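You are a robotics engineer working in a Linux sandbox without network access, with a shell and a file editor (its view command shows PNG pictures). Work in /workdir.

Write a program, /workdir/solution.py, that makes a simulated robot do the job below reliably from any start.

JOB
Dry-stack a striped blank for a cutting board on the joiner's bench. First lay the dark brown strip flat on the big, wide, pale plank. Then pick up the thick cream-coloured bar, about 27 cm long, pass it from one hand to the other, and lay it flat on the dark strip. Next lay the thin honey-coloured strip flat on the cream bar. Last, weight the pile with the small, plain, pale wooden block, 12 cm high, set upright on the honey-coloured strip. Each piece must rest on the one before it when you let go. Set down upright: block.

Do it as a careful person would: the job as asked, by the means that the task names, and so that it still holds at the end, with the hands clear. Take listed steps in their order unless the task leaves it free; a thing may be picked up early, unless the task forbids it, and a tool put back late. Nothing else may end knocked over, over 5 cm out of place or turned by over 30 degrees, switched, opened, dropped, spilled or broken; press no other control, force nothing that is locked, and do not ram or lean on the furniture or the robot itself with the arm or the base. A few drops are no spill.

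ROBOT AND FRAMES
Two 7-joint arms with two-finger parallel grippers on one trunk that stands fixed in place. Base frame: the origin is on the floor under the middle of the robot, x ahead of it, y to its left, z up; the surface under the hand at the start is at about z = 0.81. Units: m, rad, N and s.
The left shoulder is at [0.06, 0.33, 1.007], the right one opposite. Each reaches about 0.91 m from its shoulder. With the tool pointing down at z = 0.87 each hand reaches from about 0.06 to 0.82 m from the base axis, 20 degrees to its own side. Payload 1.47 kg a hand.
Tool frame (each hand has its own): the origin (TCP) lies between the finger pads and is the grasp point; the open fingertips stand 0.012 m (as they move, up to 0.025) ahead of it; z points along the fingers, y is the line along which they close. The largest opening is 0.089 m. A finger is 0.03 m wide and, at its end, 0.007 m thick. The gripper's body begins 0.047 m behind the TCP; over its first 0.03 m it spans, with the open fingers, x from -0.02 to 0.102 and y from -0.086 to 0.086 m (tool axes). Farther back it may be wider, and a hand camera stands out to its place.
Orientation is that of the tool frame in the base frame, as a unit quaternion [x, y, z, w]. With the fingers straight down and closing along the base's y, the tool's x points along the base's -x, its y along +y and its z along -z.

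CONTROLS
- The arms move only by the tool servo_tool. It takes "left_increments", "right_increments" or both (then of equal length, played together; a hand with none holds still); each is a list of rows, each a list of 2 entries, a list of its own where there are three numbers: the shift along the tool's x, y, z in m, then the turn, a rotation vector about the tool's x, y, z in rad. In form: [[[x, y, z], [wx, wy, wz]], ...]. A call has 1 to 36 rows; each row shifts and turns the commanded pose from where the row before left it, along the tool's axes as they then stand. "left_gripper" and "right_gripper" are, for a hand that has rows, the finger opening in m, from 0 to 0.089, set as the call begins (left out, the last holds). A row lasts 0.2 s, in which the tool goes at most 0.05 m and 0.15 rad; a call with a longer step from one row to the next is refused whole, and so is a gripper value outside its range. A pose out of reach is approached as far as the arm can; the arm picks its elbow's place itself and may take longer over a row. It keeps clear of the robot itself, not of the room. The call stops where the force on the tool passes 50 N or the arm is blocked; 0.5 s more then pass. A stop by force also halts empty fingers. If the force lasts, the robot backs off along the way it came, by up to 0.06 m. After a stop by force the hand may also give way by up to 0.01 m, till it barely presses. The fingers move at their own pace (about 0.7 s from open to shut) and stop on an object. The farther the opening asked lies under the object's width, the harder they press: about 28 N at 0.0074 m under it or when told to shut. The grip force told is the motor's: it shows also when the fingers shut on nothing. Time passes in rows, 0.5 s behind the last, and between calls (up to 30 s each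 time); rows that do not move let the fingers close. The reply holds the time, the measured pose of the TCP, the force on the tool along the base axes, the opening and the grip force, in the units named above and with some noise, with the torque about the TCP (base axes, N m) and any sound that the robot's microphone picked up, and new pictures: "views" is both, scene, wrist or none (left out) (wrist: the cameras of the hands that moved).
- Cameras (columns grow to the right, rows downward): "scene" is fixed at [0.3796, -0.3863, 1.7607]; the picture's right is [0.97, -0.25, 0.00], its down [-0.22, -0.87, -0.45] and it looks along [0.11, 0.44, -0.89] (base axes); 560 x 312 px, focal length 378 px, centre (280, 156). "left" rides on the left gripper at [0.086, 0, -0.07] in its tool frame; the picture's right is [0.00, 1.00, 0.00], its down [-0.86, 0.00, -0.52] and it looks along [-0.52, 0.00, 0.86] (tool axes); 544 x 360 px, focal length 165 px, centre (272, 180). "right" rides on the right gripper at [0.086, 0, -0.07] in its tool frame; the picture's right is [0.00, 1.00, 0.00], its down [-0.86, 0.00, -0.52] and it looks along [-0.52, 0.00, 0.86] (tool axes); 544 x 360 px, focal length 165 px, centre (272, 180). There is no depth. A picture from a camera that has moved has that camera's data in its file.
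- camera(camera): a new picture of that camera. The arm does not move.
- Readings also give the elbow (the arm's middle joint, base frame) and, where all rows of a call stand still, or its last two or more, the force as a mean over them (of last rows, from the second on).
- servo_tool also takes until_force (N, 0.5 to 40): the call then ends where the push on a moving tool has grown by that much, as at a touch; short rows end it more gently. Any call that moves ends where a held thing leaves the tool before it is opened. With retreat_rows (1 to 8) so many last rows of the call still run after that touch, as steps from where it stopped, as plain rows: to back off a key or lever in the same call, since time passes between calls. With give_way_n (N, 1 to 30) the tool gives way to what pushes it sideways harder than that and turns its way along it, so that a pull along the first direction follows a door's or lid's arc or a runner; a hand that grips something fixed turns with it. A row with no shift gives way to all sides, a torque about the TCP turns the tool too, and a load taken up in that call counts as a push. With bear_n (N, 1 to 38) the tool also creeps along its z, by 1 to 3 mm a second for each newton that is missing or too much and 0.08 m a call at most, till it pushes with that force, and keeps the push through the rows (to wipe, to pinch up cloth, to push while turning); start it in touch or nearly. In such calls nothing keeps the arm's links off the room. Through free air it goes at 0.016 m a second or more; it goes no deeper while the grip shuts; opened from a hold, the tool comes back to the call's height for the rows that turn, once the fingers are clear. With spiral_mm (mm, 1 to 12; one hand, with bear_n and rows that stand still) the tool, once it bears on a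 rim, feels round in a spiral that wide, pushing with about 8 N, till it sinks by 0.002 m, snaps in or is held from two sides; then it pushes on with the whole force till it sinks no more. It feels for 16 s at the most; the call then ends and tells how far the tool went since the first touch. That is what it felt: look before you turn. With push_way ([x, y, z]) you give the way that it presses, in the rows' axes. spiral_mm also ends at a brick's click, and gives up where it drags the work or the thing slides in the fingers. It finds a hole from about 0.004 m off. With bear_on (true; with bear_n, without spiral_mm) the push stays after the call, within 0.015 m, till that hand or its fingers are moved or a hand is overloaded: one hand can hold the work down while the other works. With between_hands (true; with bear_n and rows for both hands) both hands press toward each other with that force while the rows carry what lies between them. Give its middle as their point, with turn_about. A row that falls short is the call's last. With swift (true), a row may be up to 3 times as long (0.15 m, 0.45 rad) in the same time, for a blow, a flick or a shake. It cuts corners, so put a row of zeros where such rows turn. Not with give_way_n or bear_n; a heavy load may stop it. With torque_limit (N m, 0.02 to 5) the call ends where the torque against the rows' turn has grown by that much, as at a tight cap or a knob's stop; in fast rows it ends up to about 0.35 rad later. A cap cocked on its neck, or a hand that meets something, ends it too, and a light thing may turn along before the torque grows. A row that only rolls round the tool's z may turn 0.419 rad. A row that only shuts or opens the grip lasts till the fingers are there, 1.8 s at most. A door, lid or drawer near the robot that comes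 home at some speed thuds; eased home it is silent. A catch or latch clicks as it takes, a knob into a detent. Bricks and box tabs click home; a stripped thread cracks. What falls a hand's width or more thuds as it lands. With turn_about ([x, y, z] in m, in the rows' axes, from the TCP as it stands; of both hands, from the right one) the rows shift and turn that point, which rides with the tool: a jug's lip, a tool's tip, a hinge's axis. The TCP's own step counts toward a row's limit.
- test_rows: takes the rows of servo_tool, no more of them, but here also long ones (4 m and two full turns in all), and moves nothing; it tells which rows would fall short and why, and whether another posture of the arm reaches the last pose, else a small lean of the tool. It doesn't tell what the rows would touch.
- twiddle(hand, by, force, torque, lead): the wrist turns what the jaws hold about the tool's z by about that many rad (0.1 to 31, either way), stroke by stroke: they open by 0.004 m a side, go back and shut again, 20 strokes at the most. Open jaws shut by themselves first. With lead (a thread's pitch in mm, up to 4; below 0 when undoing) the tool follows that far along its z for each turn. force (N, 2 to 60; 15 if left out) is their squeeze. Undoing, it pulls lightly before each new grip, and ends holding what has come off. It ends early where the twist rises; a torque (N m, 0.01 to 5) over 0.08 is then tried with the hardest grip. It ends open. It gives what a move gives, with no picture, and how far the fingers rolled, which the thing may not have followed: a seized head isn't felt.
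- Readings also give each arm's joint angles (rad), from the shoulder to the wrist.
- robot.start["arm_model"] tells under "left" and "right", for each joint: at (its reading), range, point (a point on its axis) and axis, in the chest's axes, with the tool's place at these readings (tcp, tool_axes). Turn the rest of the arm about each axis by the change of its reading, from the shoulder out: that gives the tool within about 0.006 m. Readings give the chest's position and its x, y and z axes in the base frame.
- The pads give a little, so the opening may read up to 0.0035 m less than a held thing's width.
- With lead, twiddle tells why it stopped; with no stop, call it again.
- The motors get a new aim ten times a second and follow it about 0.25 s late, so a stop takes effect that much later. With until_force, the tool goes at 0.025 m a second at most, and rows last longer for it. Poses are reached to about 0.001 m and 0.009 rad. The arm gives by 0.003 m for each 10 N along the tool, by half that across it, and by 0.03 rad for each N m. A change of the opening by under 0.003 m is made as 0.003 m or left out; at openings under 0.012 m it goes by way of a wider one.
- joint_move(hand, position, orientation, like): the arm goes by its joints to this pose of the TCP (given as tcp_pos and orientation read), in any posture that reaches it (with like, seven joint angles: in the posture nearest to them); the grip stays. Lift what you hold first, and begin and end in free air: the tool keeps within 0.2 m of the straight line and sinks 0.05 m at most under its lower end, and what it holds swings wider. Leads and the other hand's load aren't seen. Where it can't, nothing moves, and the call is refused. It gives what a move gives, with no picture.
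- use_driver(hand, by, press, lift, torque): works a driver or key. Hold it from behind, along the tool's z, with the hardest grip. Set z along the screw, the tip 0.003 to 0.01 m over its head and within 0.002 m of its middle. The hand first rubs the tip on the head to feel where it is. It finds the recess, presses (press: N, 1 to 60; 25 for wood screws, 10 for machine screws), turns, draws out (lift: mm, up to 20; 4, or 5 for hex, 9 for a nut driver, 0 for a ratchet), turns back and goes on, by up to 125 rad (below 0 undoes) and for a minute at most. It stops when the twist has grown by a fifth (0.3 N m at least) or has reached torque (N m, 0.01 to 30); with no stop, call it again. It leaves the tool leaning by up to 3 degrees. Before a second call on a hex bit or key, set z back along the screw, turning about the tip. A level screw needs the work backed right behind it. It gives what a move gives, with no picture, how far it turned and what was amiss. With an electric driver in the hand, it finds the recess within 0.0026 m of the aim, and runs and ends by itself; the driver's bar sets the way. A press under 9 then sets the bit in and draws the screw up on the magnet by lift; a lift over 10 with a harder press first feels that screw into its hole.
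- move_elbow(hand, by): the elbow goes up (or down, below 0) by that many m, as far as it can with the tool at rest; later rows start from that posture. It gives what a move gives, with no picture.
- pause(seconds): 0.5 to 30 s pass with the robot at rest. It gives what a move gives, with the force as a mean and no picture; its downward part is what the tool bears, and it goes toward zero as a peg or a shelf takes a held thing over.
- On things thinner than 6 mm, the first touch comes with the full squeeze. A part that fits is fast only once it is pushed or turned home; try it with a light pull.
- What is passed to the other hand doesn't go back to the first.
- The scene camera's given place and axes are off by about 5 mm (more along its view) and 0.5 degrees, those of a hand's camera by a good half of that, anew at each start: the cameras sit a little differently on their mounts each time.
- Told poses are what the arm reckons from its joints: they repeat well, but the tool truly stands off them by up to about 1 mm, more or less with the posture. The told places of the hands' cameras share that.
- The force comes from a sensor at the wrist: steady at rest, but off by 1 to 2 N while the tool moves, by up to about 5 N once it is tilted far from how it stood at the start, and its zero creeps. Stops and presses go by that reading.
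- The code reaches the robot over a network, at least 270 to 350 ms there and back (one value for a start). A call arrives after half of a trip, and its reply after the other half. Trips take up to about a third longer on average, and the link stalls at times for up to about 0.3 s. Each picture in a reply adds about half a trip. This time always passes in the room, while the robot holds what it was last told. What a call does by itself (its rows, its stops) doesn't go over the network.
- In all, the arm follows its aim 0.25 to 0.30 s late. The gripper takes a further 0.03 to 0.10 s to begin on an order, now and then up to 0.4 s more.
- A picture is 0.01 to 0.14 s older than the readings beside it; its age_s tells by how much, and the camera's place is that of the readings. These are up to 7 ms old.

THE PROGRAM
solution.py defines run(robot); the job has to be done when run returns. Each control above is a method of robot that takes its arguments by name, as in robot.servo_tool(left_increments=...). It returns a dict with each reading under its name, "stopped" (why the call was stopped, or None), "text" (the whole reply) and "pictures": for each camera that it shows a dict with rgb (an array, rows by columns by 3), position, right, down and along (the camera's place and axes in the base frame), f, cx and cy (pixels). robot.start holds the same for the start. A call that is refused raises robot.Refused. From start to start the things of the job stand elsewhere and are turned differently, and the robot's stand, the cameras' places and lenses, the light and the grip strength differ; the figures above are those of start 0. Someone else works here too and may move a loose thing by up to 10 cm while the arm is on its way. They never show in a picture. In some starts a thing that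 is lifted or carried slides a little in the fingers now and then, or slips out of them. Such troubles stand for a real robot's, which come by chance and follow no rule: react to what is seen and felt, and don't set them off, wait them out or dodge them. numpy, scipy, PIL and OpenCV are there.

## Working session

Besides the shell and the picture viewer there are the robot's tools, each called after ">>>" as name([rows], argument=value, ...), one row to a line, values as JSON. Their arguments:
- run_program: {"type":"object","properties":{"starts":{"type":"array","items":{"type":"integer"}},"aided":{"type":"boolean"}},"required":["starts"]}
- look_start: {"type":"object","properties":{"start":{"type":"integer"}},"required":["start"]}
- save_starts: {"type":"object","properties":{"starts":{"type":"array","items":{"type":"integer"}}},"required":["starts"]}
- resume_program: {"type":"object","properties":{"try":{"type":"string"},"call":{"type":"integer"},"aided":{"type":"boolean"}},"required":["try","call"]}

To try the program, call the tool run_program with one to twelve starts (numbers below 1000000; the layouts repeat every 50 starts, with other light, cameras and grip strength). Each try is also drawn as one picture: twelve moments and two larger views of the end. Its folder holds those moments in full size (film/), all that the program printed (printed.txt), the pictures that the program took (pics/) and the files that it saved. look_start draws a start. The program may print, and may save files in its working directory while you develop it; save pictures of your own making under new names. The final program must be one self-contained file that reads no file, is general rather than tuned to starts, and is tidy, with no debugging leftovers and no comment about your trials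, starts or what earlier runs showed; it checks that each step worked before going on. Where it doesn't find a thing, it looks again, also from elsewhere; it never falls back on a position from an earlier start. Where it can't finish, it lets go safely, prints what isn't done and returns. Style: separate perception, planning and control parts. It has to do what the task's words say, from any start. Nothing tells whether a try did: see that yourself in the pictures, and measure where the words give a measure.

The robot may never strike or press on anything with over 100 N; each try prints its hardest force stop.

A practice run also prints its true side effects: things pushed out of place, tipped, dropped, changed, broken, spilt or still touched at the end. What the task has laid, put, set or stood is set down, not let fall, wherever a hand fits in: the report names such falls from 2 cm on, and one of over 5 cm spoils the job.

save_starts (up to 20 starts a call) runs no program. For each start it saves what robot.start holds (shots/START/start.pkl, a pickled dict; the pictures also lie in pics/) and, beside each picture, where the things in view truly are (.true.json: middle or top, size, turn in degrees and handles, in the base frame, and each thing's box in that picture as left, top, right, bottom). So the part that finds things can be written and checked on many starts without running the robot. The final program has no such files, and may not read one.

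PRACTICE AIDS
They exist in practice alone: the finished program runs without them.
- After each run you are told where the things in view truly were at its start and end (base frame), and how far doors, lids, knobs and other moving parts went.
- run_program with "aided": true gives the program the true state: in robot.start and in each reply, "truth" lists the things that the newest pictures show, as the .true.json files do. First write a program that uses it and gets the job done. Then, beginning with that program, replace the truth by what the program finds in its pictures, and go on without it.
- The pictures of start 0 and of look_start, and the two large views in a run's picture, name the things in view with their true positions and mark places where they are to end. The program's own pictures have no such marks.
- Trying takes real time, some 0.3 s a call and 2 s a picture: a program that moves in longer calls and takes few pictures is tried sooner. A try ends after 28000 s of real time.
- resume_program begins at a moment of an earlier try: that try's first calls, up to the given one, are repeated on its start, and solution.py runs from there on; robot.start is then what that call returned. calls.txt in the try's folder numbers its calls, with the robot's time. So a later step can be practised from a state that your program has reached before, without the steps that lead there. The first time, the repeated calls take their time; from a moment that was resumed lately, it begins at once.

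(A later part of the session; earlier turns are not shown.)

```bash
cd /workdir && ls && wc -l src/*.py && cat src/00_head.py src/10_geometry.py
```

```text
all_src.py
build.sh
carve.pkl
carve.py
cases.py
col.py
dev_tail.py
devlib.py
dry.sh
dry40.sh
ed.py
env.sh
explib.py
fake0.py
kin0.py
lg.sh
mont.py
ov.py
pics
rack.py
runs
s1.txt
s2.txt
shots
show.py
sim.py
solution.py
src
start0
t_cl.py
t_close.py
t_col.py
t_d.py
t_edge.py
t_find.py
t_find1.py
t_out.py
t_rack.py
t_slide.py
t_st.py
tab.py
tab2.py
v
why.py
   53 src/00_head.py
  252 src/10_geometry.py
  355 src/20_perception.py
  148 src/25_scene.py
  274 src/30_planning.py
   93 src/40_control.py
  293 src/50_job.py
 1468 total
"""Dry-stack a cutting-board blank: dark strip, cream bar, honey strip, block.

The file has five parts:
  geometry    poses, boxes and the shape of the arms
  perception  finds the pieces and the clutter in the pictures of the hand cameras
  planning    chooses grasps and paths by simulating the arms
  control     drives the robot
  job         the steps in their order, each checked before the next
"""
from contextlib import suppress
from copy import copy
from dataclasses import dataclass, replace
from itertools import product

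import cv2
import numpy as np
from scipy import fft, ndimage, optimize
from scipy.spatial.transform import Rotation

HANDS = ("left", "right")
SIDE = {"left": 1.0, "right": -1.0}
OTHER = {"left": "right", "right": "left"}
UP = np.array([0.0, 0.0, 1.0])
WIDE_OPEN = 0.089

BENCH_Z = 0.81
BENCH_AREA = ((0.14, 1.00), (-0.62, 0.80))      # x and y range that is searched and mapped
NEAREST_BENCH_FRONT = 0.24                      # x of the bench's front edge, till it has been measured
BENCH_DEPTH = 0.61                              # from the front edge to the wall
RACK_SETBACK, RACK_Z = 0.345, 1.16              # the timber rack overhangs all beyond this, above this height


@dataclass(frozen=True)
class Piece:
    """A wooden cuboid. `tint` is its colour against the plank's: log brightness, redness, saturation."""
    name: str
    size: tuple
    tint: tuple
    tint_spread: tuple


PLANK = Piece("plank", (0.66, 0.20, 0.020), (0.0, 0.0, 0.0), (0.45, 0.04, 0.03))
WALNUT = Piece("dark strip", (0.28, 0.05, 0.014), (-0.75, 0.149, 0.015), (0.45, 0.05, 0.06))
BAR = Piece("cream bar", (0.27, 0.06, 0.022), (0.0, 0.0, 0.0), (0.55, 0.04, 0.03))
OAK = Piece("honey strip", (0.24, 0.05, 0.014), (-0.37, -0.06, 0.127), (0.55, 0.05, 0.04))
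BLOCK = Piece("block", (0.07, 0.04, 0.120), (-0.20, 0.052, 0.025), (0.90, 0.05, 0.04))
PILE = (PLANK, WALNUT, BAR, OAK, BLOCK)         # from the bottom up; the last size of each ends vertical


class Trouble(Exception):
    """A step went wrong in a way that a fresh look and another try may mend."""


# ======================================================================================
# Geometry. Poses are 4 x 4 matrices; most functions also take stacks of them.
# ======================================================================================

def pose_of(position=(0.0, 0.0, 0.0), rotation=np.eye(3)):
    position, rotation = np.asarray(position, float), np.asarray(rotation, float)
    pose = np.zeros(np.broadcast_shapes(position.shape[:-1], rotation.shape[:-2]) + (4, 4))
    pose[..., :3, :3], pose[..., :3, 3], pose[..., 3, 3] = rotation, position, 1.0
    return pose


def transposed(matrix):
    return np.swapaxes(matrix, -1, -2)


def inverse(pose):
    rotation = transposed(pose[..., :3, :3])
    return pose_of(-(rotation @ pose[..., :3, 3:])[..., 0], rotation)


def transform(pose, points):
    return points @ transposed(pose[..., :3, :3]) + pose[..., None, :3, 3]


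def turn(vector):
    """Rotation matrices of rotation vectors."""
    vector = np.asarray(vector, float)
    return Rotation.from_rotvec(vector.reshape(-1, 3)).as_matrix().reshape(vector.shape[:-1] + (3, 3))


def turn_vector(rotation):
    """Rotation vectors of rotation matrices."""
    return Rotation.from_matrix(rotation.reshape(-1, 3, 3)).as_rotvec().reshape(rotation.shape[:-1])


def yaw_turn(angle):
    return turn(np.multiply.outer(angle, UP))


def shifted(pose, shift):
    return pose_of(pose[..., :3, 3] + shift, pose[..., :3, :3])


def twisted(pose, twist):
    """The pose shifted and turned about its own origin, both in the base frame's axes."""
    return pose_of(pose[:3, 3] + twist[..., :3], turn(twist[..., 3:]) @ pose[:3, :3])


def unit(vectors):
    return vectors / np.maximum(np.linalg.norm(vectors, axis=-1, keepdims=True), 1e-9)


def swing_between(first, last):
    """Rotation vectors of the shortest turns that take unit vectors onto others."""
    normal = np.cross(first, last)
    angle = np.arctan2(np.linalg.norm(normal, axis=-1), np.sum(first * last, axis=-1))
    return unit(normal) * angle[..., None]


def backed(pose, distance):
    """A tool pose drawn back along its fingers."""
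    return shifted(pose, -np.asarray(distance) * pose[..., :3, 2])


def tool_rotation(heading, lean, spin):
    """Fingers leaning from straight down towards `heading`; spin 0 has the camera under them (degrees)."""
    heading, lean, spin = np.radians([heading, lean, spin])
    return yaw_turn(heading) @ turn([0.0, np.pi - lean, 0.0]) @ yaw_turn(-spin)


@dataclass(frozen=True, eq=False)
class Box:
    """A piece at a pose."""
    piece: Piece
    pose: np.ndarray

    @property
    def centre(self):
        return self.pose[:3, 3]

    @property
    def axes(self):
        return self.pose[:3, :3]

    @property
    def half(self):
        return np.array(self.piece.size) / 2

    @property
    def vertical(self):
        """Index of the axis that is nearest to the vertical."""
        return int(np.argmax(np.abs(self.axes[2])))

    @property
    def tilt(self):
        """Angle from the attitude that the piece has in the pile."""
        return np.arccos(min(1.0, abs(self.axes[2, 2])))

    @property
    def bottom(self):
        return self.centre[2] - np.abs(self.axes[2]) @ self.half

    @property
    def top(self):
        return self.centre[2] + np.abs(self.axes[2]) @ self.half

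    @property
    def level_axes(self):
        """The axes as they would stand with the box lying evenly on its lowest face."""
        upward = self.axes[:, self.vertical] * np.sign(self.axes[2, self.vertical])
        return turn(swing_between(upward, UP)) @ self.axes

    @property
    def corners(self):
        return transform(self.pose, self.half * list(product((-1, 1), repeat=3)))

    def at(self, pose):
        return replace(self, pose=pose)

    def named_like(self, other):
        """The same box, with its axes given the senses that are nearest to another's."""
        senses = np.array([(1, 1, 1), (1, -1, -1), (-1, 1, -1), (-1, -1, 1)])
        return self.at(pose_of(self.centre, self.axes * senses[np.argmax(senses @ np.diag(self.axes.T @ other.axes))]))

    def distance(self, points):
        """Signed distance of points from the surface."""
        beyond = np.abs(np.tensordot(self.axes, points - self.centre, (0, -1))).T - self.half
        x, y, z = beyond.T
        outside = np.sqrt(np.maximum(x, 0.0) ** 2 + np.maximum(y, 0.0) ** 2 + np.maximum(z, 0.0) ** 2)
        return outside + np.minimum(np.maximum(np.maximum(x, y), z), 0.0)

    def hides(self, eye, points):
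        """Whether the box lies between `eye` and each point."""
        origin, way = (eye - self.centre) @ self.axes, (points - eye) @ self.axes
        way = np.where(np.abs(way) < 1e-9, 1e-9, way)
        near, far = (-self.half - origin) / way, (self.half - origin) / way
        enters, leaves = np.minimum(near, far).max(axis=-1), np.maximum(near, far).min(axis=-1)
        return (enters < leaves) & (leaves > 0.0) & (enters < 0.99)

    def edge_points(self, spacing, margin=0.0):
        """Points on the twelve edges in the box's frame, and the index of the axis each edge follows."""
        points, follows = [], []
        for axis in range(3):
            reach = self.half[axis] - margin
            steps = np.linspace(-reach, reach, max(2, int(2 * reach / spacing) + 1))
            for signs in product((-1, 1), repeat=2):
                edge = np.tile(np.insert(signs, axis, 0) * self.half, (len(steps), 1))
                edge[:, axis] = steps
                points.append(edge)
                follows += [axis] * len(steps)
        return np.concatenate(points), np.array(follows)


def gap_between(first, second):
    """How far a box has moved: the mean way from each of its corners to the nearest of the other's."""
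    return np.linalg.norm(first.corners[:, None] - second.corners, axis=2).min(axis=1).mean()


def finger_advance(opening):
    """How far the linkage has carried the fingers forward from where they stand when wide open."""
    sideways = 0.0355 - (WIDE_OPEN - np.asarray(opening)) / 2
    return np.sqrt(0.055 ** 2 - sideways ** 2) - 0.042


def fingertip_depth(opening):
    return 0.012 + finger_advance(opening)


def hand_spheres(opening):
    """The hand as rows of x, y, z, radius in the tool frame; the first FINGER_SPHERES are the blades."""
    gap, ahead = opening / 2, finger_advance(opening)
    blades = [(x, gap + radius, z + ahead, radius) for x in (-0.011, 0.0, 0.011)
              for z, radius in ((0.0085, 0.0036), (-0.004, 0.0045), (-0.018, 0.0055))]
    links = [(0.0, gap + 0.014, ahead - 0.036, 0.015), (0.0, gap + 0.027, ahead - 0.052, 0.016),
             (0.0, 0.045, -0.078, 0.026), (0.0, 0.018, -0.070, 0.023), (0.0, 0.025, -0.110, 0.036)]
    middle = [(0.086, 0.0, -0.072, 0.024), (0.055, 0.0, -0.110, 0.020), (0.0, 0.0, -0.145, 0.041),
              (-0.048, 0.0, -0.120, 0.027), (-0.048, 0.0, -0.160, 0.027), (0.0, 0.0, -0.195, 0.043),
              (0.0, 0.0, -0.257, 0.050)]
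    mirror = np.array([1, -1, 1, 1])
    return np.concatenate([blades, blades * mirror, links, links * mirror, middle])


FINGER_SPHERES = 18


class Arm:
    """Kinematics and bulk of one arm, for whole stacks of joint vectors."""

    # Link, then x, y, z from the shoulder with all joints of the left arm at zero, then radius.
    BULK = np.array([
        (2, 0.052, 0.000, 0.293, 0.060), (3, 0.052, -0.050, 0.293, 0.052), (3, -0.025, -0.020, 0.340, 0.057),
        (3, -0.025, 0.000, 0.410, 0.050), (3, -0.025, 0.000, 0.470, 0.048), (4, -0.025, 0.025, 0.510, 0.045),
        (4, -0.025, 0.055, 0.555, 0.038), (4, -0.025, 0.060, 0.595, 0.038), (4, -0.025, 0.050, 0.635, 0.044),
        (5, -0.025, -0.020, 0.635, 0.048), (5, -0.065, -0.010, 0.650, 0.050)])

    def __init__(self, hand, start):
        model = start["arm_model"][hand]
        chest = pose_of(start["chest position"], np.transpose(start["chest axes"]))
        self.points = transform(chest, np.array(model["point"], float))
        self.axes = unit(np.array(model["axis"], float) @ chest[:3, :3].T)
        self.tool = chest @ pose_of(model["tcp"], Rotation.from_matrix(np.transpose(model["tool_axes"])).as_matrix())
        self.at, self.limits = np.array(model["at"]), np.array(model["range"])
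        self.shoulder = self.points[0]
        self.bulk_links = self.BULK[:, 0].astype(int)
        at_zero = self.shoulder + self.BULK[:, 1:4] * (1.0, SIDE[hand], 1.0)
        self.bulk = transform(inverse(self.links(np.zeros(7))[self.bulk_links]), at_zero[:, None])
        self.column = [(*self.shoulder[:2], self.shoulder[2] + z, 0.075) for z in (-0.18, -0.09, 0.0)]

    def links(self, joints):
        """How each link has moved from where the model has it."""
        turns = turn((joints - self.at)[..., None] * self.axes)
        links = pose_of(self.points - (turns @ self.points[..., None])[..., 0], turns)
        for k in range(1, 7):
            links[..., k, :, :] = links[..., k - 1, :, :] @ links[..., k, :, :]
        return links

    def tool_pose(self, joints):
        return self.links(joints)[..., 6, :, :] @ self.tool

    def spheres(self, joints):
        """Rows of x, y, z, radius from the elbow to the wrist."""
        centres = transform(self.links(joints)[..., self.bulk_links, :, :], self.bulk)[..., 0, :]
        return np.concatenate([centres, np.broadcast_to(self.BULK[:, 4:], centres.shape[:-1] + (1,))], axis=-1)

    def strain(self, joints):
        """Cost of standing near a joint's end, nearly stretched out, or with the wrist bent over backwards."""
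        play = np.minimum(joints - self.limits[:, 0], self.limits[:, 1] - joints).min(axis=1)
        return (2 * np.maximum(1 - play / 0.25, 0.0) ** 2 + 100 * (play < 0.02)
                + 8 * np.maximum(0.85 - joints[:, 3], 0.0) + 2 * np.clip(0.4 - joints[:, 5], 0.0, 0.6))

    def follow(self, joints, targets):
        """Joints after a small step to the target poses with least joint motion, and the miss in metres."""
        for _ in range(3):
            links = self.links(joints)
            tool = links[:, 6] @ self.tool
            spin = targets[:, :3, :3] @ transposed(tool[:, :3, :3])
            error = np.concatenate([targets[:, :3, 3] - tool[:, :3, 3],
                                    (spin - transposed(spin))[:, (2, 0, 1), (1, 2, 0)] / 2], axis=1)
            axes = (links[..., :3, :3] @ self.axes[..., None])[..., 0]
            levers = tool[:, None, :3, 3] - transform(links, self.points[:, None])[:, :, 0]
            columns = np.concatenate([np.cross(axes, levers), axes], axis=2)
            step = columns @ np.linalg.solve(transposed(columns) @ columns + 2e-5 * np.eye(6), error[..., None])
            joints = joints + np.clip(step[..., 0], -0.5, 0.5)
        return joints, np.linalg.norm(error * (1, 1, 1, 0.2, 0.2, 0.2), axis=1)


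def placed_spheres(pose, spheres):
    """Rows of x, y, z, radius carried from a pose's frame into the base frame."""
    centres = transform(pose, spheres[..., :3])
    return np.concatenate([centres, np.broadcast_to(spheres[..., 3:], centres.shape[:-1] + (1,))], axis=-1)
```

```bash
cd /workdir && cat src/20_perception.py src/25_scene.py
```

```text
# ======================================================================================
# Perception. Pieces are found by the outline and tint of their top face, then fitted by all
# their edges. The same fit corrects the camera mounts. Clutter comes from stereo.
# ======================================================================================

CHANNEL_WEIGHTS = np.float32([1.0, 2.5, 2.5])
TINT_AXES = np.float32([[1, 0, 0], [0, 1, -1], [0.09, 0.5, 0.5]])              # shade deepens every colour a little
ON_A_SURFACE = np.eye(6)[[0, 1, 5]] * np.array([[0.02], [0.02], [0.2]])       # twists, scaled to their spread
IN_THE_JAWS = np.diag([0.02, 0.002, 0.01, 0.02, 0.15, 0.02])                  # in the tool's axes
ATTITUDES = turn(np.pi / 2 * np.array([[0, -1, 0], [1, 0, 0], [0, 0, 0]]))    # with the first, second, third size up
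MOUNT_SPREAD = np.diag([0.003, 0.003, 0.005, 0.006, 0.006, 0.006])


def lookup(image, pixels):
    """Bilinear samples of an image at an array of (column, row)."""
    flat = np.clip(pixels, -10, 1e4).astype(np.float32).reshape(-1, 2)
    padded = np.pad(flat, ((0, 256 - len(flat) % 256), (0, 0))).reshape(-1, 256, 2)
    values = cv2.remap(image, padded, None, cv2.INTER_LINEAR).reshape((-1,) + image.shape[2:])
    return values[:len(flat)].reshape(pixels.shape[:-1] + image.shape[2:])


def edge_tensor(colour):
    """Per pixel the xx, xy, yy of the colour gradient, scaled so that any clear edge peaks near one."""
    dx, dy = (cv2.Sobel(colour * CHANNEL_WEIGHTS, cv2.CV_32F, *order, scale=1 / 8) for order in ((1, 0), (0, 1)))
    tensor = np.dstack([(dx * dx).sum(axis=2), (dx * dy).sum(axis=2), (dy * dy).sum(axis=2)])
    strongest = cv2.dilate(np.sqrt(tensor[..., 0] + tensor[..., 2]), np.ones((5, 5), np.uint8))
    return tensor / (strongest[..., None] + 0.025) ** 2


def edge_strength(tensor, normals):
    """How strongly an edge runs across each normal, less what runs along it."""
    x, y = normals[..., 0], normals[..., 1]
    across = tensor[..., 0] * x * x + 2 * tensor[..., 1] * x * y + tensor[..., 2] * y * y
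    along = tensor[..., 0] + tensor[..., 2] - across
    return np.maximum(np.sqrt(np.maximum(across, 0.0)) - np.sqrt(np.maximum(along, 0.0)), 0.0)


class Camera:
    """What is learnt about one hand camera: how it really sits, and how it shows the plank's colour."""

    def __init__(self):
        self.mount = np.zeros(6)
        self.white = np.zeros(3, np.float32)


class View:
    """One picture, with the robot masked out of it."""

    def __init__(self, camera, picture, tool, opening, other_arm):
        self.camera = camera
        self.told = pose_of(picture["position"], Rotation.from_matrix(
            np.column_stack([picture[axis] for axis in ("right", "down", "along")])).as_matrix())
        self.f, self.middle = picture["f"], np.array([picture["cx"], picture["cy"]]) - 0.5
        logs = np.log(cv2.GaussianBlur(picture["rgb"].astype(np.float32), (0, 0), 0.7) + 4.0)
        self.colour = np.dstack([logs.mean(axis=2), logs[..., 0] - logs[..., 1], logs[..., 1] - logs[..., 2]])
        self.tints = cv2.GaussianBlur(self.colour @ TINT_AXES.T, (0, 0), 1.0)
        self.edges = edge_tensor(self.colour)
        self.clear = self._without_robot(tool, opening, other_arm)

    @property
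    def pose(self):
        return self.told @ twisted(np.eye(4), self.camera.mount)

    @property
    def eye(self):
        return self.pose[:3, 3]

    def rays(self):
        """Per pixel the way it looks in the base frame, one unit deep."""
        rows, columns = np.indices(self.colour.shape[:2])
        local = np.dstack([(np.dstack([columns, rows]) - self.middle) / self.f, np.ones(rows.shape)])
        return local @ self.pose[:3, :3].T

    def project(self, points):
        pose = self.pose
        local = (points - pose[:3, 3]) @ pose[:3, :3]
        depth = np.maximum(local[..., 2], 1e-3)
        return local[..., :2] / depth[..., None] * self.f + self.middle, depth

    def shows(self, points, others=()):
        """Whether each point is in the picture, with neither the robot nor another piece before it."""
        seen = lookup(self.clear, self.project(points)[0]) > 0.99
        for box in others:
            seen &= ~box.hides(self.eye, points)
        return seen

    def covered_by(self, boxes):
        """Which pixels show one of the boxes or lie just beside it."""
        covered = np.zeros(self.clear.shape, np.uint8)
        for box in boxes:
            pixels, depth = self.project(transform(box.pose, box.edge_points(0.02)[0]))
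            if (depth > 0.02).any():
                cv2.fillConvexPoly(covered, cv2.convexHull(np.int32(pixels[depth > 0.02])), 1)
        return cv2.dilate(covered, np.ones((11, 11), np.uint8)) > 0

    def likeness(self, piece, pixels):
        """How well the colour at these pixels fits the piece, from 0 to 1."""
        off = lookup(self.tints, pixels) - self.camera.white - np.float32(piece.tint)
        return np.exp(-0.5 * ((off / np.float32(piece.tint_spread)) ** 2).sum(axis=-1))

    def _without_robot(self, tool, opening, other_arm):
        clear = np.zeros(self.colour.shape[:2], np.uint8)
        clear[2:-2, 2:-2] = 1
        gap, ahead = opening / 2, finger_advance(opening)
        blade = [(gap, 0.012), (gap + 0.007, 0.012), (gap, -0.034), (gap + 0.016, -0.030)]
        link = [(gap, -0.034), (gap + 0.020, -0.026), (gap + 0.040, -0.048), (gap + 0.030, -0.066), (0.012, -0.066)]
        parts = [[(x, side * y, z + ahead) for x in (-0.016, 0.016) for y, z in outline]
                 for side in (-1, 1) for outline in (blade, link)]
        parts.append(list(product((-0.02, 0.02), (-0.045, 0.045), (-0.044, -0.08))))
        for corners in parts:
            pixels = self.project(transform(tool, np.array(corners)))[0]
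            cv2.fillConvexPoly(clear, cv2.convexHull(np.round(pixels).astype(np.int32)), 0)
        ways = unit(self.rays()).astype(np.float32)
        for *centre, radius in other_arm:
            towards = centre - self.eye
            clear[ways @ towards.astype(np.float32) > np.sqrt(max(towards @ towards - radius ** 2, 0.0))] = 0
        return cv2.erode(clear, np.ones((9, 9), np.uint8)).astype(np.float32)


def balance_white(views):
    """Take the palest wide patch on the front of the bench, the plank, as each camera's reference colour."""
    x, y = np.meshgrid(np.arange(0.25, 0.62, 0.005), np.arange(-0.2, 0.6, 0.005))
    points = np.dstack([x, y, np.full(x.shape, BENCH_Z + PLANK.size[2])]).reshape(-1, 3)
    for camera in {view.camera for view in views}:
        colours = np.concatenate([lookup(view.tints, view.project(points[view.shows(points)])[0])
                                  for view in views if view.camera is camera])
        camera.white = np.median(colours[colours[:, 0] > np.percentile(colours[:, 0], 65)], axis=0)


@dataclass
class Outline:
    """Points on those edges of a box that one view shows, with the edges' normals in the picture."""
    local: np.ndarray
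    follows: np.ndarray
    normals: np.ndarray

    @classmethod
    def of(cls, box, view, others):
        local, follows = box.edge_points(0.008, margin=0.003)
        eye = (view.eye - box.centre) @ box.axes
        facing = (np.sign(local) * (eye - local) > 0.002) & (np.arange(3) != follows[:, None])
        points = transform(box.pose, local)
        keep = facing.any(axis=1) & view.shows(points, others)
        points, follows = points[keep], follows[keep]
        along = unit(view.project(points + 0.001 * box.axes.T[follows])[0] - view.project(points)[0])
        return cls(local[keep], follows, along[:, ::-1] * (1, -1))

    def strength(self, view, poses):
        """Edge strength at each point, for one pose of the box or a stack of them."""
        return edge_strength(lookup(view.edges, view.project(transform(poses, self.local))[0]), self.normals)


def edge_misses(box, view, others, reach):
    """Where the pictured edges lie off the box's: points, pixel gradients, misses in pixels, weights."""
    outline = Outline.of(box, view, others)
    points = transform(box.pose, outline.local)
    pixels, depth = view.project(points)
    radius = np.maximum(reach * view.f / depth, 1.5)[:, None]
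    offsets = radius * np.linspace(-1.5, 1.5, 25)
    normals = outline.normals[:, None]
    strength = edge_strength(lookup(view.edges, pixels[:, None] + offsets[..., None] * normals), normals)
    peaks = (strength[:, 1:-1] >= strength[:, :-2]) & (strength[:, 1:-1] >= strength[:, 2:])
    merit = np.pad(peaks, ((0, 0), (1, 1))) * strength * np.exp(-(offsets / radius) ** 2)
    best = merit.argmax(axis=1)[:, None]
    around = strength ** 4 * (np.abs(offsets - np.take_along_axis(offsets, best, 1)) < 1.2) + 1e-12
    misses = (around * offsets).sum(axis=1) / around.sum(axis=1)
    slant = ((pixels - view.middle) * outline.normals).sum(axis=1)
    gradients = np.column_stack([view.f * outline.normals, -slant]) / depth[:, None] @ view.pose[:3, :3].T
    return points, gradients, misses, merit.max(axis=1, initial=0.0) ** 2


def fit_edges(boxes, views, freedom, others=(), reaches=(0.006, 0.004, 0.003, 0.002, 0.002), cameras=()):
    """Move the boxes by the twists in `freedom`, and the mounts of `cameras`, till their edges fit."""
    size = len(freedom)
    shared = len(boxes) * size
    values = np.zeros(shared + 6 * len(cameras))
    fitted = list(boxes)
    for reach in reaches:
        normal, pull = np.eye(len(values)), -values
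        for (k, box), view in product(enumerate(fitted), views):
            around = [*others, *fitted[:k], *fitted[k + 1:]]
            points, gradients, misses, weights = edge_misses(box, view, around, reach)
            rows = np.zeros((len(points), len(values)))
            rows[:, k * size:(k + 1) * size] = np.hstack(
                [gradients, np.cross(points - box.centre, gradients)]) @ freedom.T
            if view.camera in cameras:
                first, axes = shared + 6 * cameras.index(view.camera), view.pose[:3, :3]
                rows[:, first:first + 6] = -np.hstack(
                    [gradients @ axes, np.cross(points - view.eye, gradients) @ axes]) @ MOUNT_SPREAD
            normal += 0.5 * (rows.T * weights) @ rows
            pull = pull + 0.5 * (rows.T * weights) @ misses
        values = values + np.linalg.solve(normal, pull)
        fitted = [box.at(twisted(box.pose, values[k * size:(k + 1) * size] @ freedom)) for k, box in enumerate(boxes)]
        for camera, mount in zip(cameras, values[shared:].reshape(-1, 6)):
            camera.mount = mount @ MOUNT_SPREAD
    return fitted


@dataclass(frozen=True)
class Evidence:
    """How well pictures bear out a box: mean edge strength, fit of tint, share of its top rim in view."""
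    edges: float
    tint: float
    seen: float

    @property
    def score(self):
        return self.edges * min(1.0, 0.3 + self.tint) * min(1.0, 0.5 + self.seen)

    @property
    def convincing(self):
        return self.score > 0.17


def weigh(box, views, others=()):
    rim, _ = box.edge_points(0.01)
    rim = rim[rim[:, box.vertical] * np.sign(box.axes[2, box.vertical]) > box.half[box.vertical] * 0.99]
    inside = rim * np.where(np.arange(3) == box.vertical, 1.0, 0.6)
    rim, inside = transform(box.pose, rim), transform(box.pose, inside)
    sums, counts, tints, seen = np.zeros(3), np.zeros(3), [], np.zeros(len(rim), bool)
    for view in views:
        outline = Outline.of(box, view, others)
        sums += np.bincount(outline.follows, outline.strength(view, box.pose), 3)
        counts += np.bincount(outline.follows, minlength=3)
        from_above = unit(view.eye - inside)[:, 2] > 0.1
        tints.append(view.likeness(box.piece, view.project(inside[view.shows(inside, others) & from_above])[0]))
        seen |= view.shows(rim, others)
    tints, shares = np.concatenate(tints), np.sqrt(counts)       # short edges must not be outvoted by long ones
    edges = shares @ (sums / (counts + 1)) / (shares.sum() + 1e-9)
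    return Evidence(edges, (tints.sum() + 0.5) / (len(tints) + 1), seen.mean())


def vertical_edges(feet, height, views):
    """For each foot point, how strongly the pictures show an upright edge of this height on it."""
    total, looks = 0.0, 3.0
    for view in views:
        way = unit(view.project(feet + height * UP)[0] - view.project(feet)[0])
        for share in (0.2, 0.45, 0.7, 0.9):
            points = feet + share * height * UP
            seen = view.shows(points)
            total = total + seen * edge_strength(lookup(view.edges, view.project(points)[0]), way[..., ::-1] * (1, -1))
            looks = looks + seen
    return total / looks


def top_face_candidates(piece, attitude, floor, views, area, others, count):
    """The likeliest boxes for a piece that rests in `attitude` at height `floor` within `area`."""
    step, headings = 0.004, np.radians(np.arange(0.0, 180.0, 3.0))
    length, width, height = np.abs(attitude) @ piece.size
    x, y = np.meshgrid(*(np.arange(low, high, step) for low, high in area))
    points = np.dstack([x, y, np.full(x.shape, floor + height)])
    tensor, tint, looks = np.zeros(x.shape + (3,), np.float32), np.zeros(x.shape, np.float32), 0.0
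    for view in views:
        pixels, depth = view.project(points)
        weight = (view.shows(points, others) * np.minimum(1.0, 0.3 / depth)).astype(np.float32)
        tensor += weight[..., None] * edge_tensor(lookup(view.colour, pixels))
        tint += weight * view.likeness(piece, pixels)
        looks = looks + weight
    tensor, tint, seen = tensor / (looks[..., None] + 0.5), tint / (looks + 1e-6), np.float32(looks > 0)
    foot = np.dstack([x, y, np.full(x.shape, floor + 0.006)])
    for box in others:
        taken = box.distance(foot) < 0
        tint[taken], seen[taken] = -2.0, 1.0

    span = int(np.hypot(length, width) / 2 / step) + 5
    shape = [fft.next_fast_len(max(size + span, 2 * span + 1), real=True) for size in seen.shape]

    def spectrum(image):
        return fft.rfft2(np.float32(image), shape)

    def mean_under(mask, image_spectrum):
        """The mean of an image over the seen part of a symmetric mask, wherever that is laid."""
        kernel = spectrum(mask / mask.sum())
        total, share = (np.roll(fft.irfft2(layer * kernel, shape), (-span, -span), (0, 1))[:len(x), :x.shape[1]]
                        for layer in (image_spectrum, seen_spectrum))
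        return total / (share + 0.25)

    seen_spectrum, tint_spectrum, halo = spectrum(seen), spectrum(tint), spectrum(np.maximum(tint, 0.0))
    posts = spectrum(vertical_edges(foot, height, views)) if height > 0.05 else None
    offsets = np.dstack(np.meshgrid(*[np.arange(-span, span + 1) * step] * 2))
    scores = []
    for heading in headings:
        along, across = np.float32(yaw_turn(heading).T[:2, :2])
        past_end, past_side = np.abs(offsets @ along) - length / 2, np.abs(offsets @ across) - width / 2
        past = np.maximum(past_end, past_side)
        sides, ends = (np.maximum(1 - np.abs(edge) / step, 0) * (past < step) for edge in (past_side, past_end))
        score = (mean_under(sides, spectrum(edge_strength(tensor, across)))
                 + 0.6 * mean_under(ends, spectrum(edge_strength(tensor, along))))
        if posts is None:
            score -= 0.3 * mean_under((past > step) & (past < 4 * step), halo)
        else:
            score += 1.5 * mean_under(sides * ends, posts)
        fill = mean_under(past < -step, tint_spectrum)
        scores.append(score * np.clip(0.3 + 2 * fill, 0.0, 1.0) + 0.6 * fill)
    best, heading = np.max(scores, axis=0), headings[np.argmax(scores, axis=0)]
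    peaks = np.flatnonzero(best == ndimage.maximum_filter(best, size=7))
    return [Box(piece, pose_of((x.flat[k], y.flat[k], floor + height / 2), yaw_turn(heading.flat[k]) @ attitude))
            for k in peaks[np.argsort(-best.flat[peaks])[:count]]]


def slide_lengthwise(box, views, others, reach):
    """Long edges don't fix a strip along its length: put it where its sides and tint stop and its ends show."""
    step = 0.002
    length, most = round(box.piece.size[0] / step), round(reach / step)
    along = step * (np.arange(length + 2 * most + 1) - length / 2 - most)
    across = box.half[1] * np.array([-1.0, -0.6, -0.2, 0.2, 0.6, 1.0])
    face = np.stack(np.broadcast_arrays(along[:, None], across, box.half[2] * np.sign(box.axes[2, 2])), axis=-1)
    points = transform(box.pose, face)
    sums, looks = np.zeros((2, 3, len(along)))
    for view in views:
        pixels, seen = view.project(points)[0], view.shows(points, others)
        ways = (unit(view.project(points + 0.001 * axis)[0] - pixels) for axis in box.axes.T[:2])
        sides, ends = (edge_strength(lookup(view.edges, pixels), way[..., ::-1] * (1, -1)) for way in ways)
        for k, (cue, columns) in enumerate([(sides, [0, -1]), (view.likeness(box.piece, pixels), slice(1, -1)),
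                                            (ends, slice(1, -1))]):
            sums[k] += (cue * seen)[:, columns].mean(axis=1)
            looks[k] += seen[:, columns].mean(axis=1)
    usual = sums[:2, most:-most].sum(axis=1) / (looks[:2, most:-most].sum(axis=1) + 1e-9)
    presence = np.cumsum((SIDEW, TINTW) @ (sums[:2] - CUT * usual[:, None] * looks[:2]))
    shifts = step * np.arange(-most, most + 1)
    merit = presence[length:] - presence[:-length] + ENDW * (sums[2, length:] + sums[2, :-length]) - PRIOR * np.sqrt(np.abs(shifts))
    return box.at(shifted(box.pose, shifts[merit.argmax()] * box.axes[:, 0]))
SIDEW,TINTW,CUT,ENDW,PRIOR=1.0,1.0,0.6,6.0,8.0


def refine(box, views, others, freedom=ON_A_SURFACE, reach=0.03):
    box, = fit_edges([box], views, freedom, others, reaches=(0.006, 0.004, 0.003))
    if box.piece is not BLOCK:
        box = slide_lengthwise(box, views, others, reach)
    return fit_edges([box], views, freedom, others, reaches=(0.003, 0.002, 0.002))[0]


def best_of(boxes, views, others):
    """The box that the pictures bear out best, and its evidence."""
    return max(((box, weigh(box, views, others)) for box in boxes), key=lambda pair: pair[1].score)


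def search(piece, views, others, area=BENCH_AREA, attitude=np.eye(3), floor=BENCH_Z, count=5):
    candidates = top_face_candidates(piece, attitude, floor, views, area, others, count)
    return best_of([refine(box, views, others) for box in candidates], views, others)


def find_pieces(views, cameras):
    """Search the bench for all pieces, the plainest first; each one found sharpens the camera mounts."""
    balance_white(views)
    found = []
    for piece in PILE:
        box, evidence = search(piece, views, found)
        reaches = (0.006, 0.005, 0.004, 0.003, 0.002, 0.002)
        found = fit_edges([*found, box], views, ON_A_SURFACE, cameras=cameras,
                          reaches=reaches if found else (0.012, 0.010, 0.008, 0.007, *reaches))
    found = [refine(box, views, [other for other in found if other is not box]) for box in found]
    return fit_edges(found, views, ON_A_SURFACE, cameras=cameras, reaches=(0.003, 0.002, 0.002))


def settled(box, others):
    """The box as it would come to rest, at its place and heading, on the bench and on the others."""
    order = [axis for axis in range(3) if axis != box.vertical]
    level = box.level_axes
    spans = [np.linspace(-1, 1, int(box.half[axis] / 0.002)) * (box.half[axis] - 0.003) for axis in order]
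    under = np.array(list(product(*spans))) @ level.T[order]
    floor = np.full(len(under), BENCH_Z)
    for other in others:
        if other.top < box.bottom + 0.05:
            at_its_height = (box.centre + under) * (1, 1, 0) + other.centre[2] * UP
            floor = np.where(other.distance(at_its_height) < 0, np.maximum(floor, other.top), floor)
    plane = optimize.linprog(UP, A_ub=-(under + UP), b_ub=-floor, bounds=(None, None)).x
    normal = unit(np.append(-plane[:2], 1.0))
    height = plane[2] + box.half[box.vertical] / normal[2]
    return box.at(pose_of((*box.centre[:2], height), turn(swing_between(UP, normal)) @ level))


def relocate(box, views, others, radius=0.13):
    """Find a box again where it was, or pushed some way over the same surface."""
    reach = radius + np.hypot(*np.sort(box.half)[1:])
    area = [(middle - reach, middle + reach) for middle in box.centre[:2]]
    stayed = refine(box, views, others)
    moved, evidence = search(box.piece, views, others, area, ATTITUDES[box.vertical], box.bottom, count=3)
    if evidence.score > 1.2 * weigh(stayed, views, others).score and gap_between(moved, box) < radius + 0.02:
        return moved.named_like(box), evidence
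    return stayed, weigh(stayed, views, others)


def nudged(box, views, others):
    """A resting box corrected from close by, where its far end is too aslant to tell its place lengthwise."""
    along = box.axes[:, np.argmax(box.half * (np.arange(3) != box.vertical))]
    freedom = np.array([[*0.001 * along, 0, 0, 0], [*0.01 * np.cross(UP, along), 0, 0, 0], [0, 0, 0, *0.03 * UP]])
    return fit_edges([box], views, freedom, others)[0]


def find_fallen(piece, views, others):
    """Search the whole bench for a piece that may have toppled or may lie on the others."""
    attitudes = ATTITUDES if piece is BLOCK else ATTITUDES[2:]
    floors = np.arange(BENCH_Z, max(box.top for box in others if box.piece is not BLOCK) + 0.01, 0.018)
    options = []
    for attitude, floor in product(attitudes, floors):
        for box in top_face_candidates(piece, attitude, floor, views, BENCH_AREA, others, 2):
            box, = fit_edges([settled(box, others)], views, ON_A_SURFACE, others, (0.012, 0.009, 0.006))
            options.append(settled(refine(settled(box, others), views, others), others))
    return best_of(options, views, others)


def bench_front(views, boxes):
    """The x of the bench's front edge, where the dark floor gives way to the lighter top."""
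    x, y = np.meshgrid(np.arange(0.18, 0.42, 0.003), np.arange(-0.45, 0.70, 0.01), indexing="ij")
    points = np.dstack([x, y, np.full(x.shape, BENCH_Z)])
    rise, looks = 0.0, 50
    for view in views:
        brightness, seen = lookup(view.tints, view.project(points)[0])[..., 0], view.shows(points, boxes)
        seen = seen[4:] & seen[:-4]
        rise, looks = rise + (seen * (brightness[4:] - brightness[:-4])).sum(axis=1), looks + seen.sum(axis=1)
    rise = rise / looks
    return x[rise.argmax() + 2, 0] if rise.max() > 0.4 else NEAREST_BENCH_FRONT


def smoothed_costs(costs, small_step=0.15, jump=1.5):
    """Semi-global matching: add to each cost that of the best profile leading to it from four sides."""
    total = np.zeros_like(costs)
    for axis in (0, 1):
        lines = np.moveaxis(costs, axis, 0)
        count = lines.shape[1]
        lines = np.concatenate([lines, lines[::-1]], axis=1)
        for k in range(1, len(lines)):
            before = lines[k - 1] - lines[k - 1].min(axis=-1, keepdims=True)
            stepped = cv2.erode(before, np.ones((1, 3), np.uint8)) + small_step
            lines[k] += np.minimum(np.minimum(before, stepped), jump)
        total += np.moveaxis(lines[:, :count] + lines[::-1, count:], 0, axis)
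    return total


def stereo_heights(view, partners):
    """At half resolution, the height of what each pixel shows, and whether that is sure."""
    def halved(source):
        return cv2.resize(np.dstack([source.colour, source.clear]), None, fx=0.5, fy=0.5, interpolation=cv2.INTER_AREA)

    def plane_to_picture(source, height):
        lens = np.column_stack([np.eye(3, 2) * source.f / 2, np.append(source.middle / 2 - 0.25, 1.0)])
        return lens @ source.pose[:3, :3].T @ np.column_stack([np.eye(3, 2), height * UP - source.eye])

    def detail(image, local_share=1.0):
        return cv2.transform(np.abs(image - local_share * cv2.blur(image, (5, 5))), np.float32([[1, 2, 2, 0]]))

    own, theirs = halved(view), [halved(partner) for partner in partners]
    contrast = cv2.blur(detail(own), (5, 5)) + 0.04
    levels, costs = BENCH_Z + np.arange(-0.008, 0.21, 0.008), []
    for level in levels:
        total = looks = np.zeros_like(contrast)
        for partner, image in zip(partners, theirs):
            warp = plane_to_picture(view, level) @ np.linalg.inv(plane_to_picture(partner, level))
            warped = cv2.warpPerspective(image, warp, own.shape[1::-1])
            shown = warped[..., 3] * own[..., 3] > 0.99
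            total, looks = total + shown * np.minimum(detail(warped - own, 0.8) / contrast, 1.0), looks + shown
        costs.append((cv2.blur(total, (3, 3)) + 0.1) / (cv2.blur(looks, (3, 3)) + 0.2))
    costs = smoothed_costs(np.dstack(costs))
    heights = levels[costs.argmin(axis=2)]
    rival = np.where(np.abs(levels - heights[..., None]) > 0.04, costs, np.inf).min(axis=2)
    downward = unit(view.rays()[::2, ::2])[..., 2] < -0.2
    return heights, (rival - costs.min(axis=2) > 0.6) & (own[..., 3] > 0.99) & downward


class Clutter:
    """All that stands on the bench besides the pieces, as a height map with its distance field."""

    STEP = 0.01
    CORNER = np.array([BENCH_AREA[0][0], BENCH_AREA[1][0], BENCH_Z])
    SHAPE = (*(round((high - low) / 0.01) for low, high in BENCH_AREA), 36)

    def __init__(self, heights):
        self.heights = np.broadcast_to(heights, self.SHAPE[:2])
        solid = self.cells()[..., 2] < self.heights[..., None]
        solid[0, 0, 0] = True
        depth = ndimage.distance_transform_edt(solid)
        self.field = self.STEP * np.where(solid, 0.5 - depth, ndimage.distance_transform_edt(~solid) - 0.5)

    @classmethod
    def cells(cls):
        return cls.CORNER + cls.STEP * (np.moveaxis(np.indices(cls.SHAPE), 0, -1) + 0.5)

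    @classmethod
    def seen_in(cls, views, boxes):
        """A cell is filled where the views that put a surface there outvote those that see through it."""
        cells = cls.cells()[:, :, 3:18]
        filled, empty = np.zeros((2, *cells.shape[:3]))
        for view in views:
            partners = [other for other in views if other is not view and other.camera is view.camera
                        and other.pose[:3, 2] @ view.pose[:3, 2] > 0.9]
            if not partners:
                continue
            heights, sure = stereo_heights(view, partners)
            sure &= ~view.covered_by(boxes)[::2, ::2]
            height, voting = np.moveaxis(lookup(np.float32(np.dstack([heights, sure])), view.project(cells)[0] / 2), -1, 0)
            above = np.where(voting > 0.99, cells[..., 2] - height, -1.0)
            empty += above > 0.012
            filled += (above < 0.005) & (above > -0.025)
        lumps, count = ndimage.label((filled >= 2) & (filled >= 0.7 * empty))
        standing = np.bincount(lumps[:, :, :7].ravel(), minlength=count + 1) >= 12
        return cls((standing[lumps] * (lumps > 0) * (cells[..., 2] + cls.STEP / 2)).max(axis=2))

    def distance(self, points):
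        index = np.clip((points - self.CORNER) / self.STEP, 0, np.subtract(self.SHAPE, 1)).astype(int)
        return self.field[index[..., 0], index[..., 1], index[..., 2]]
```

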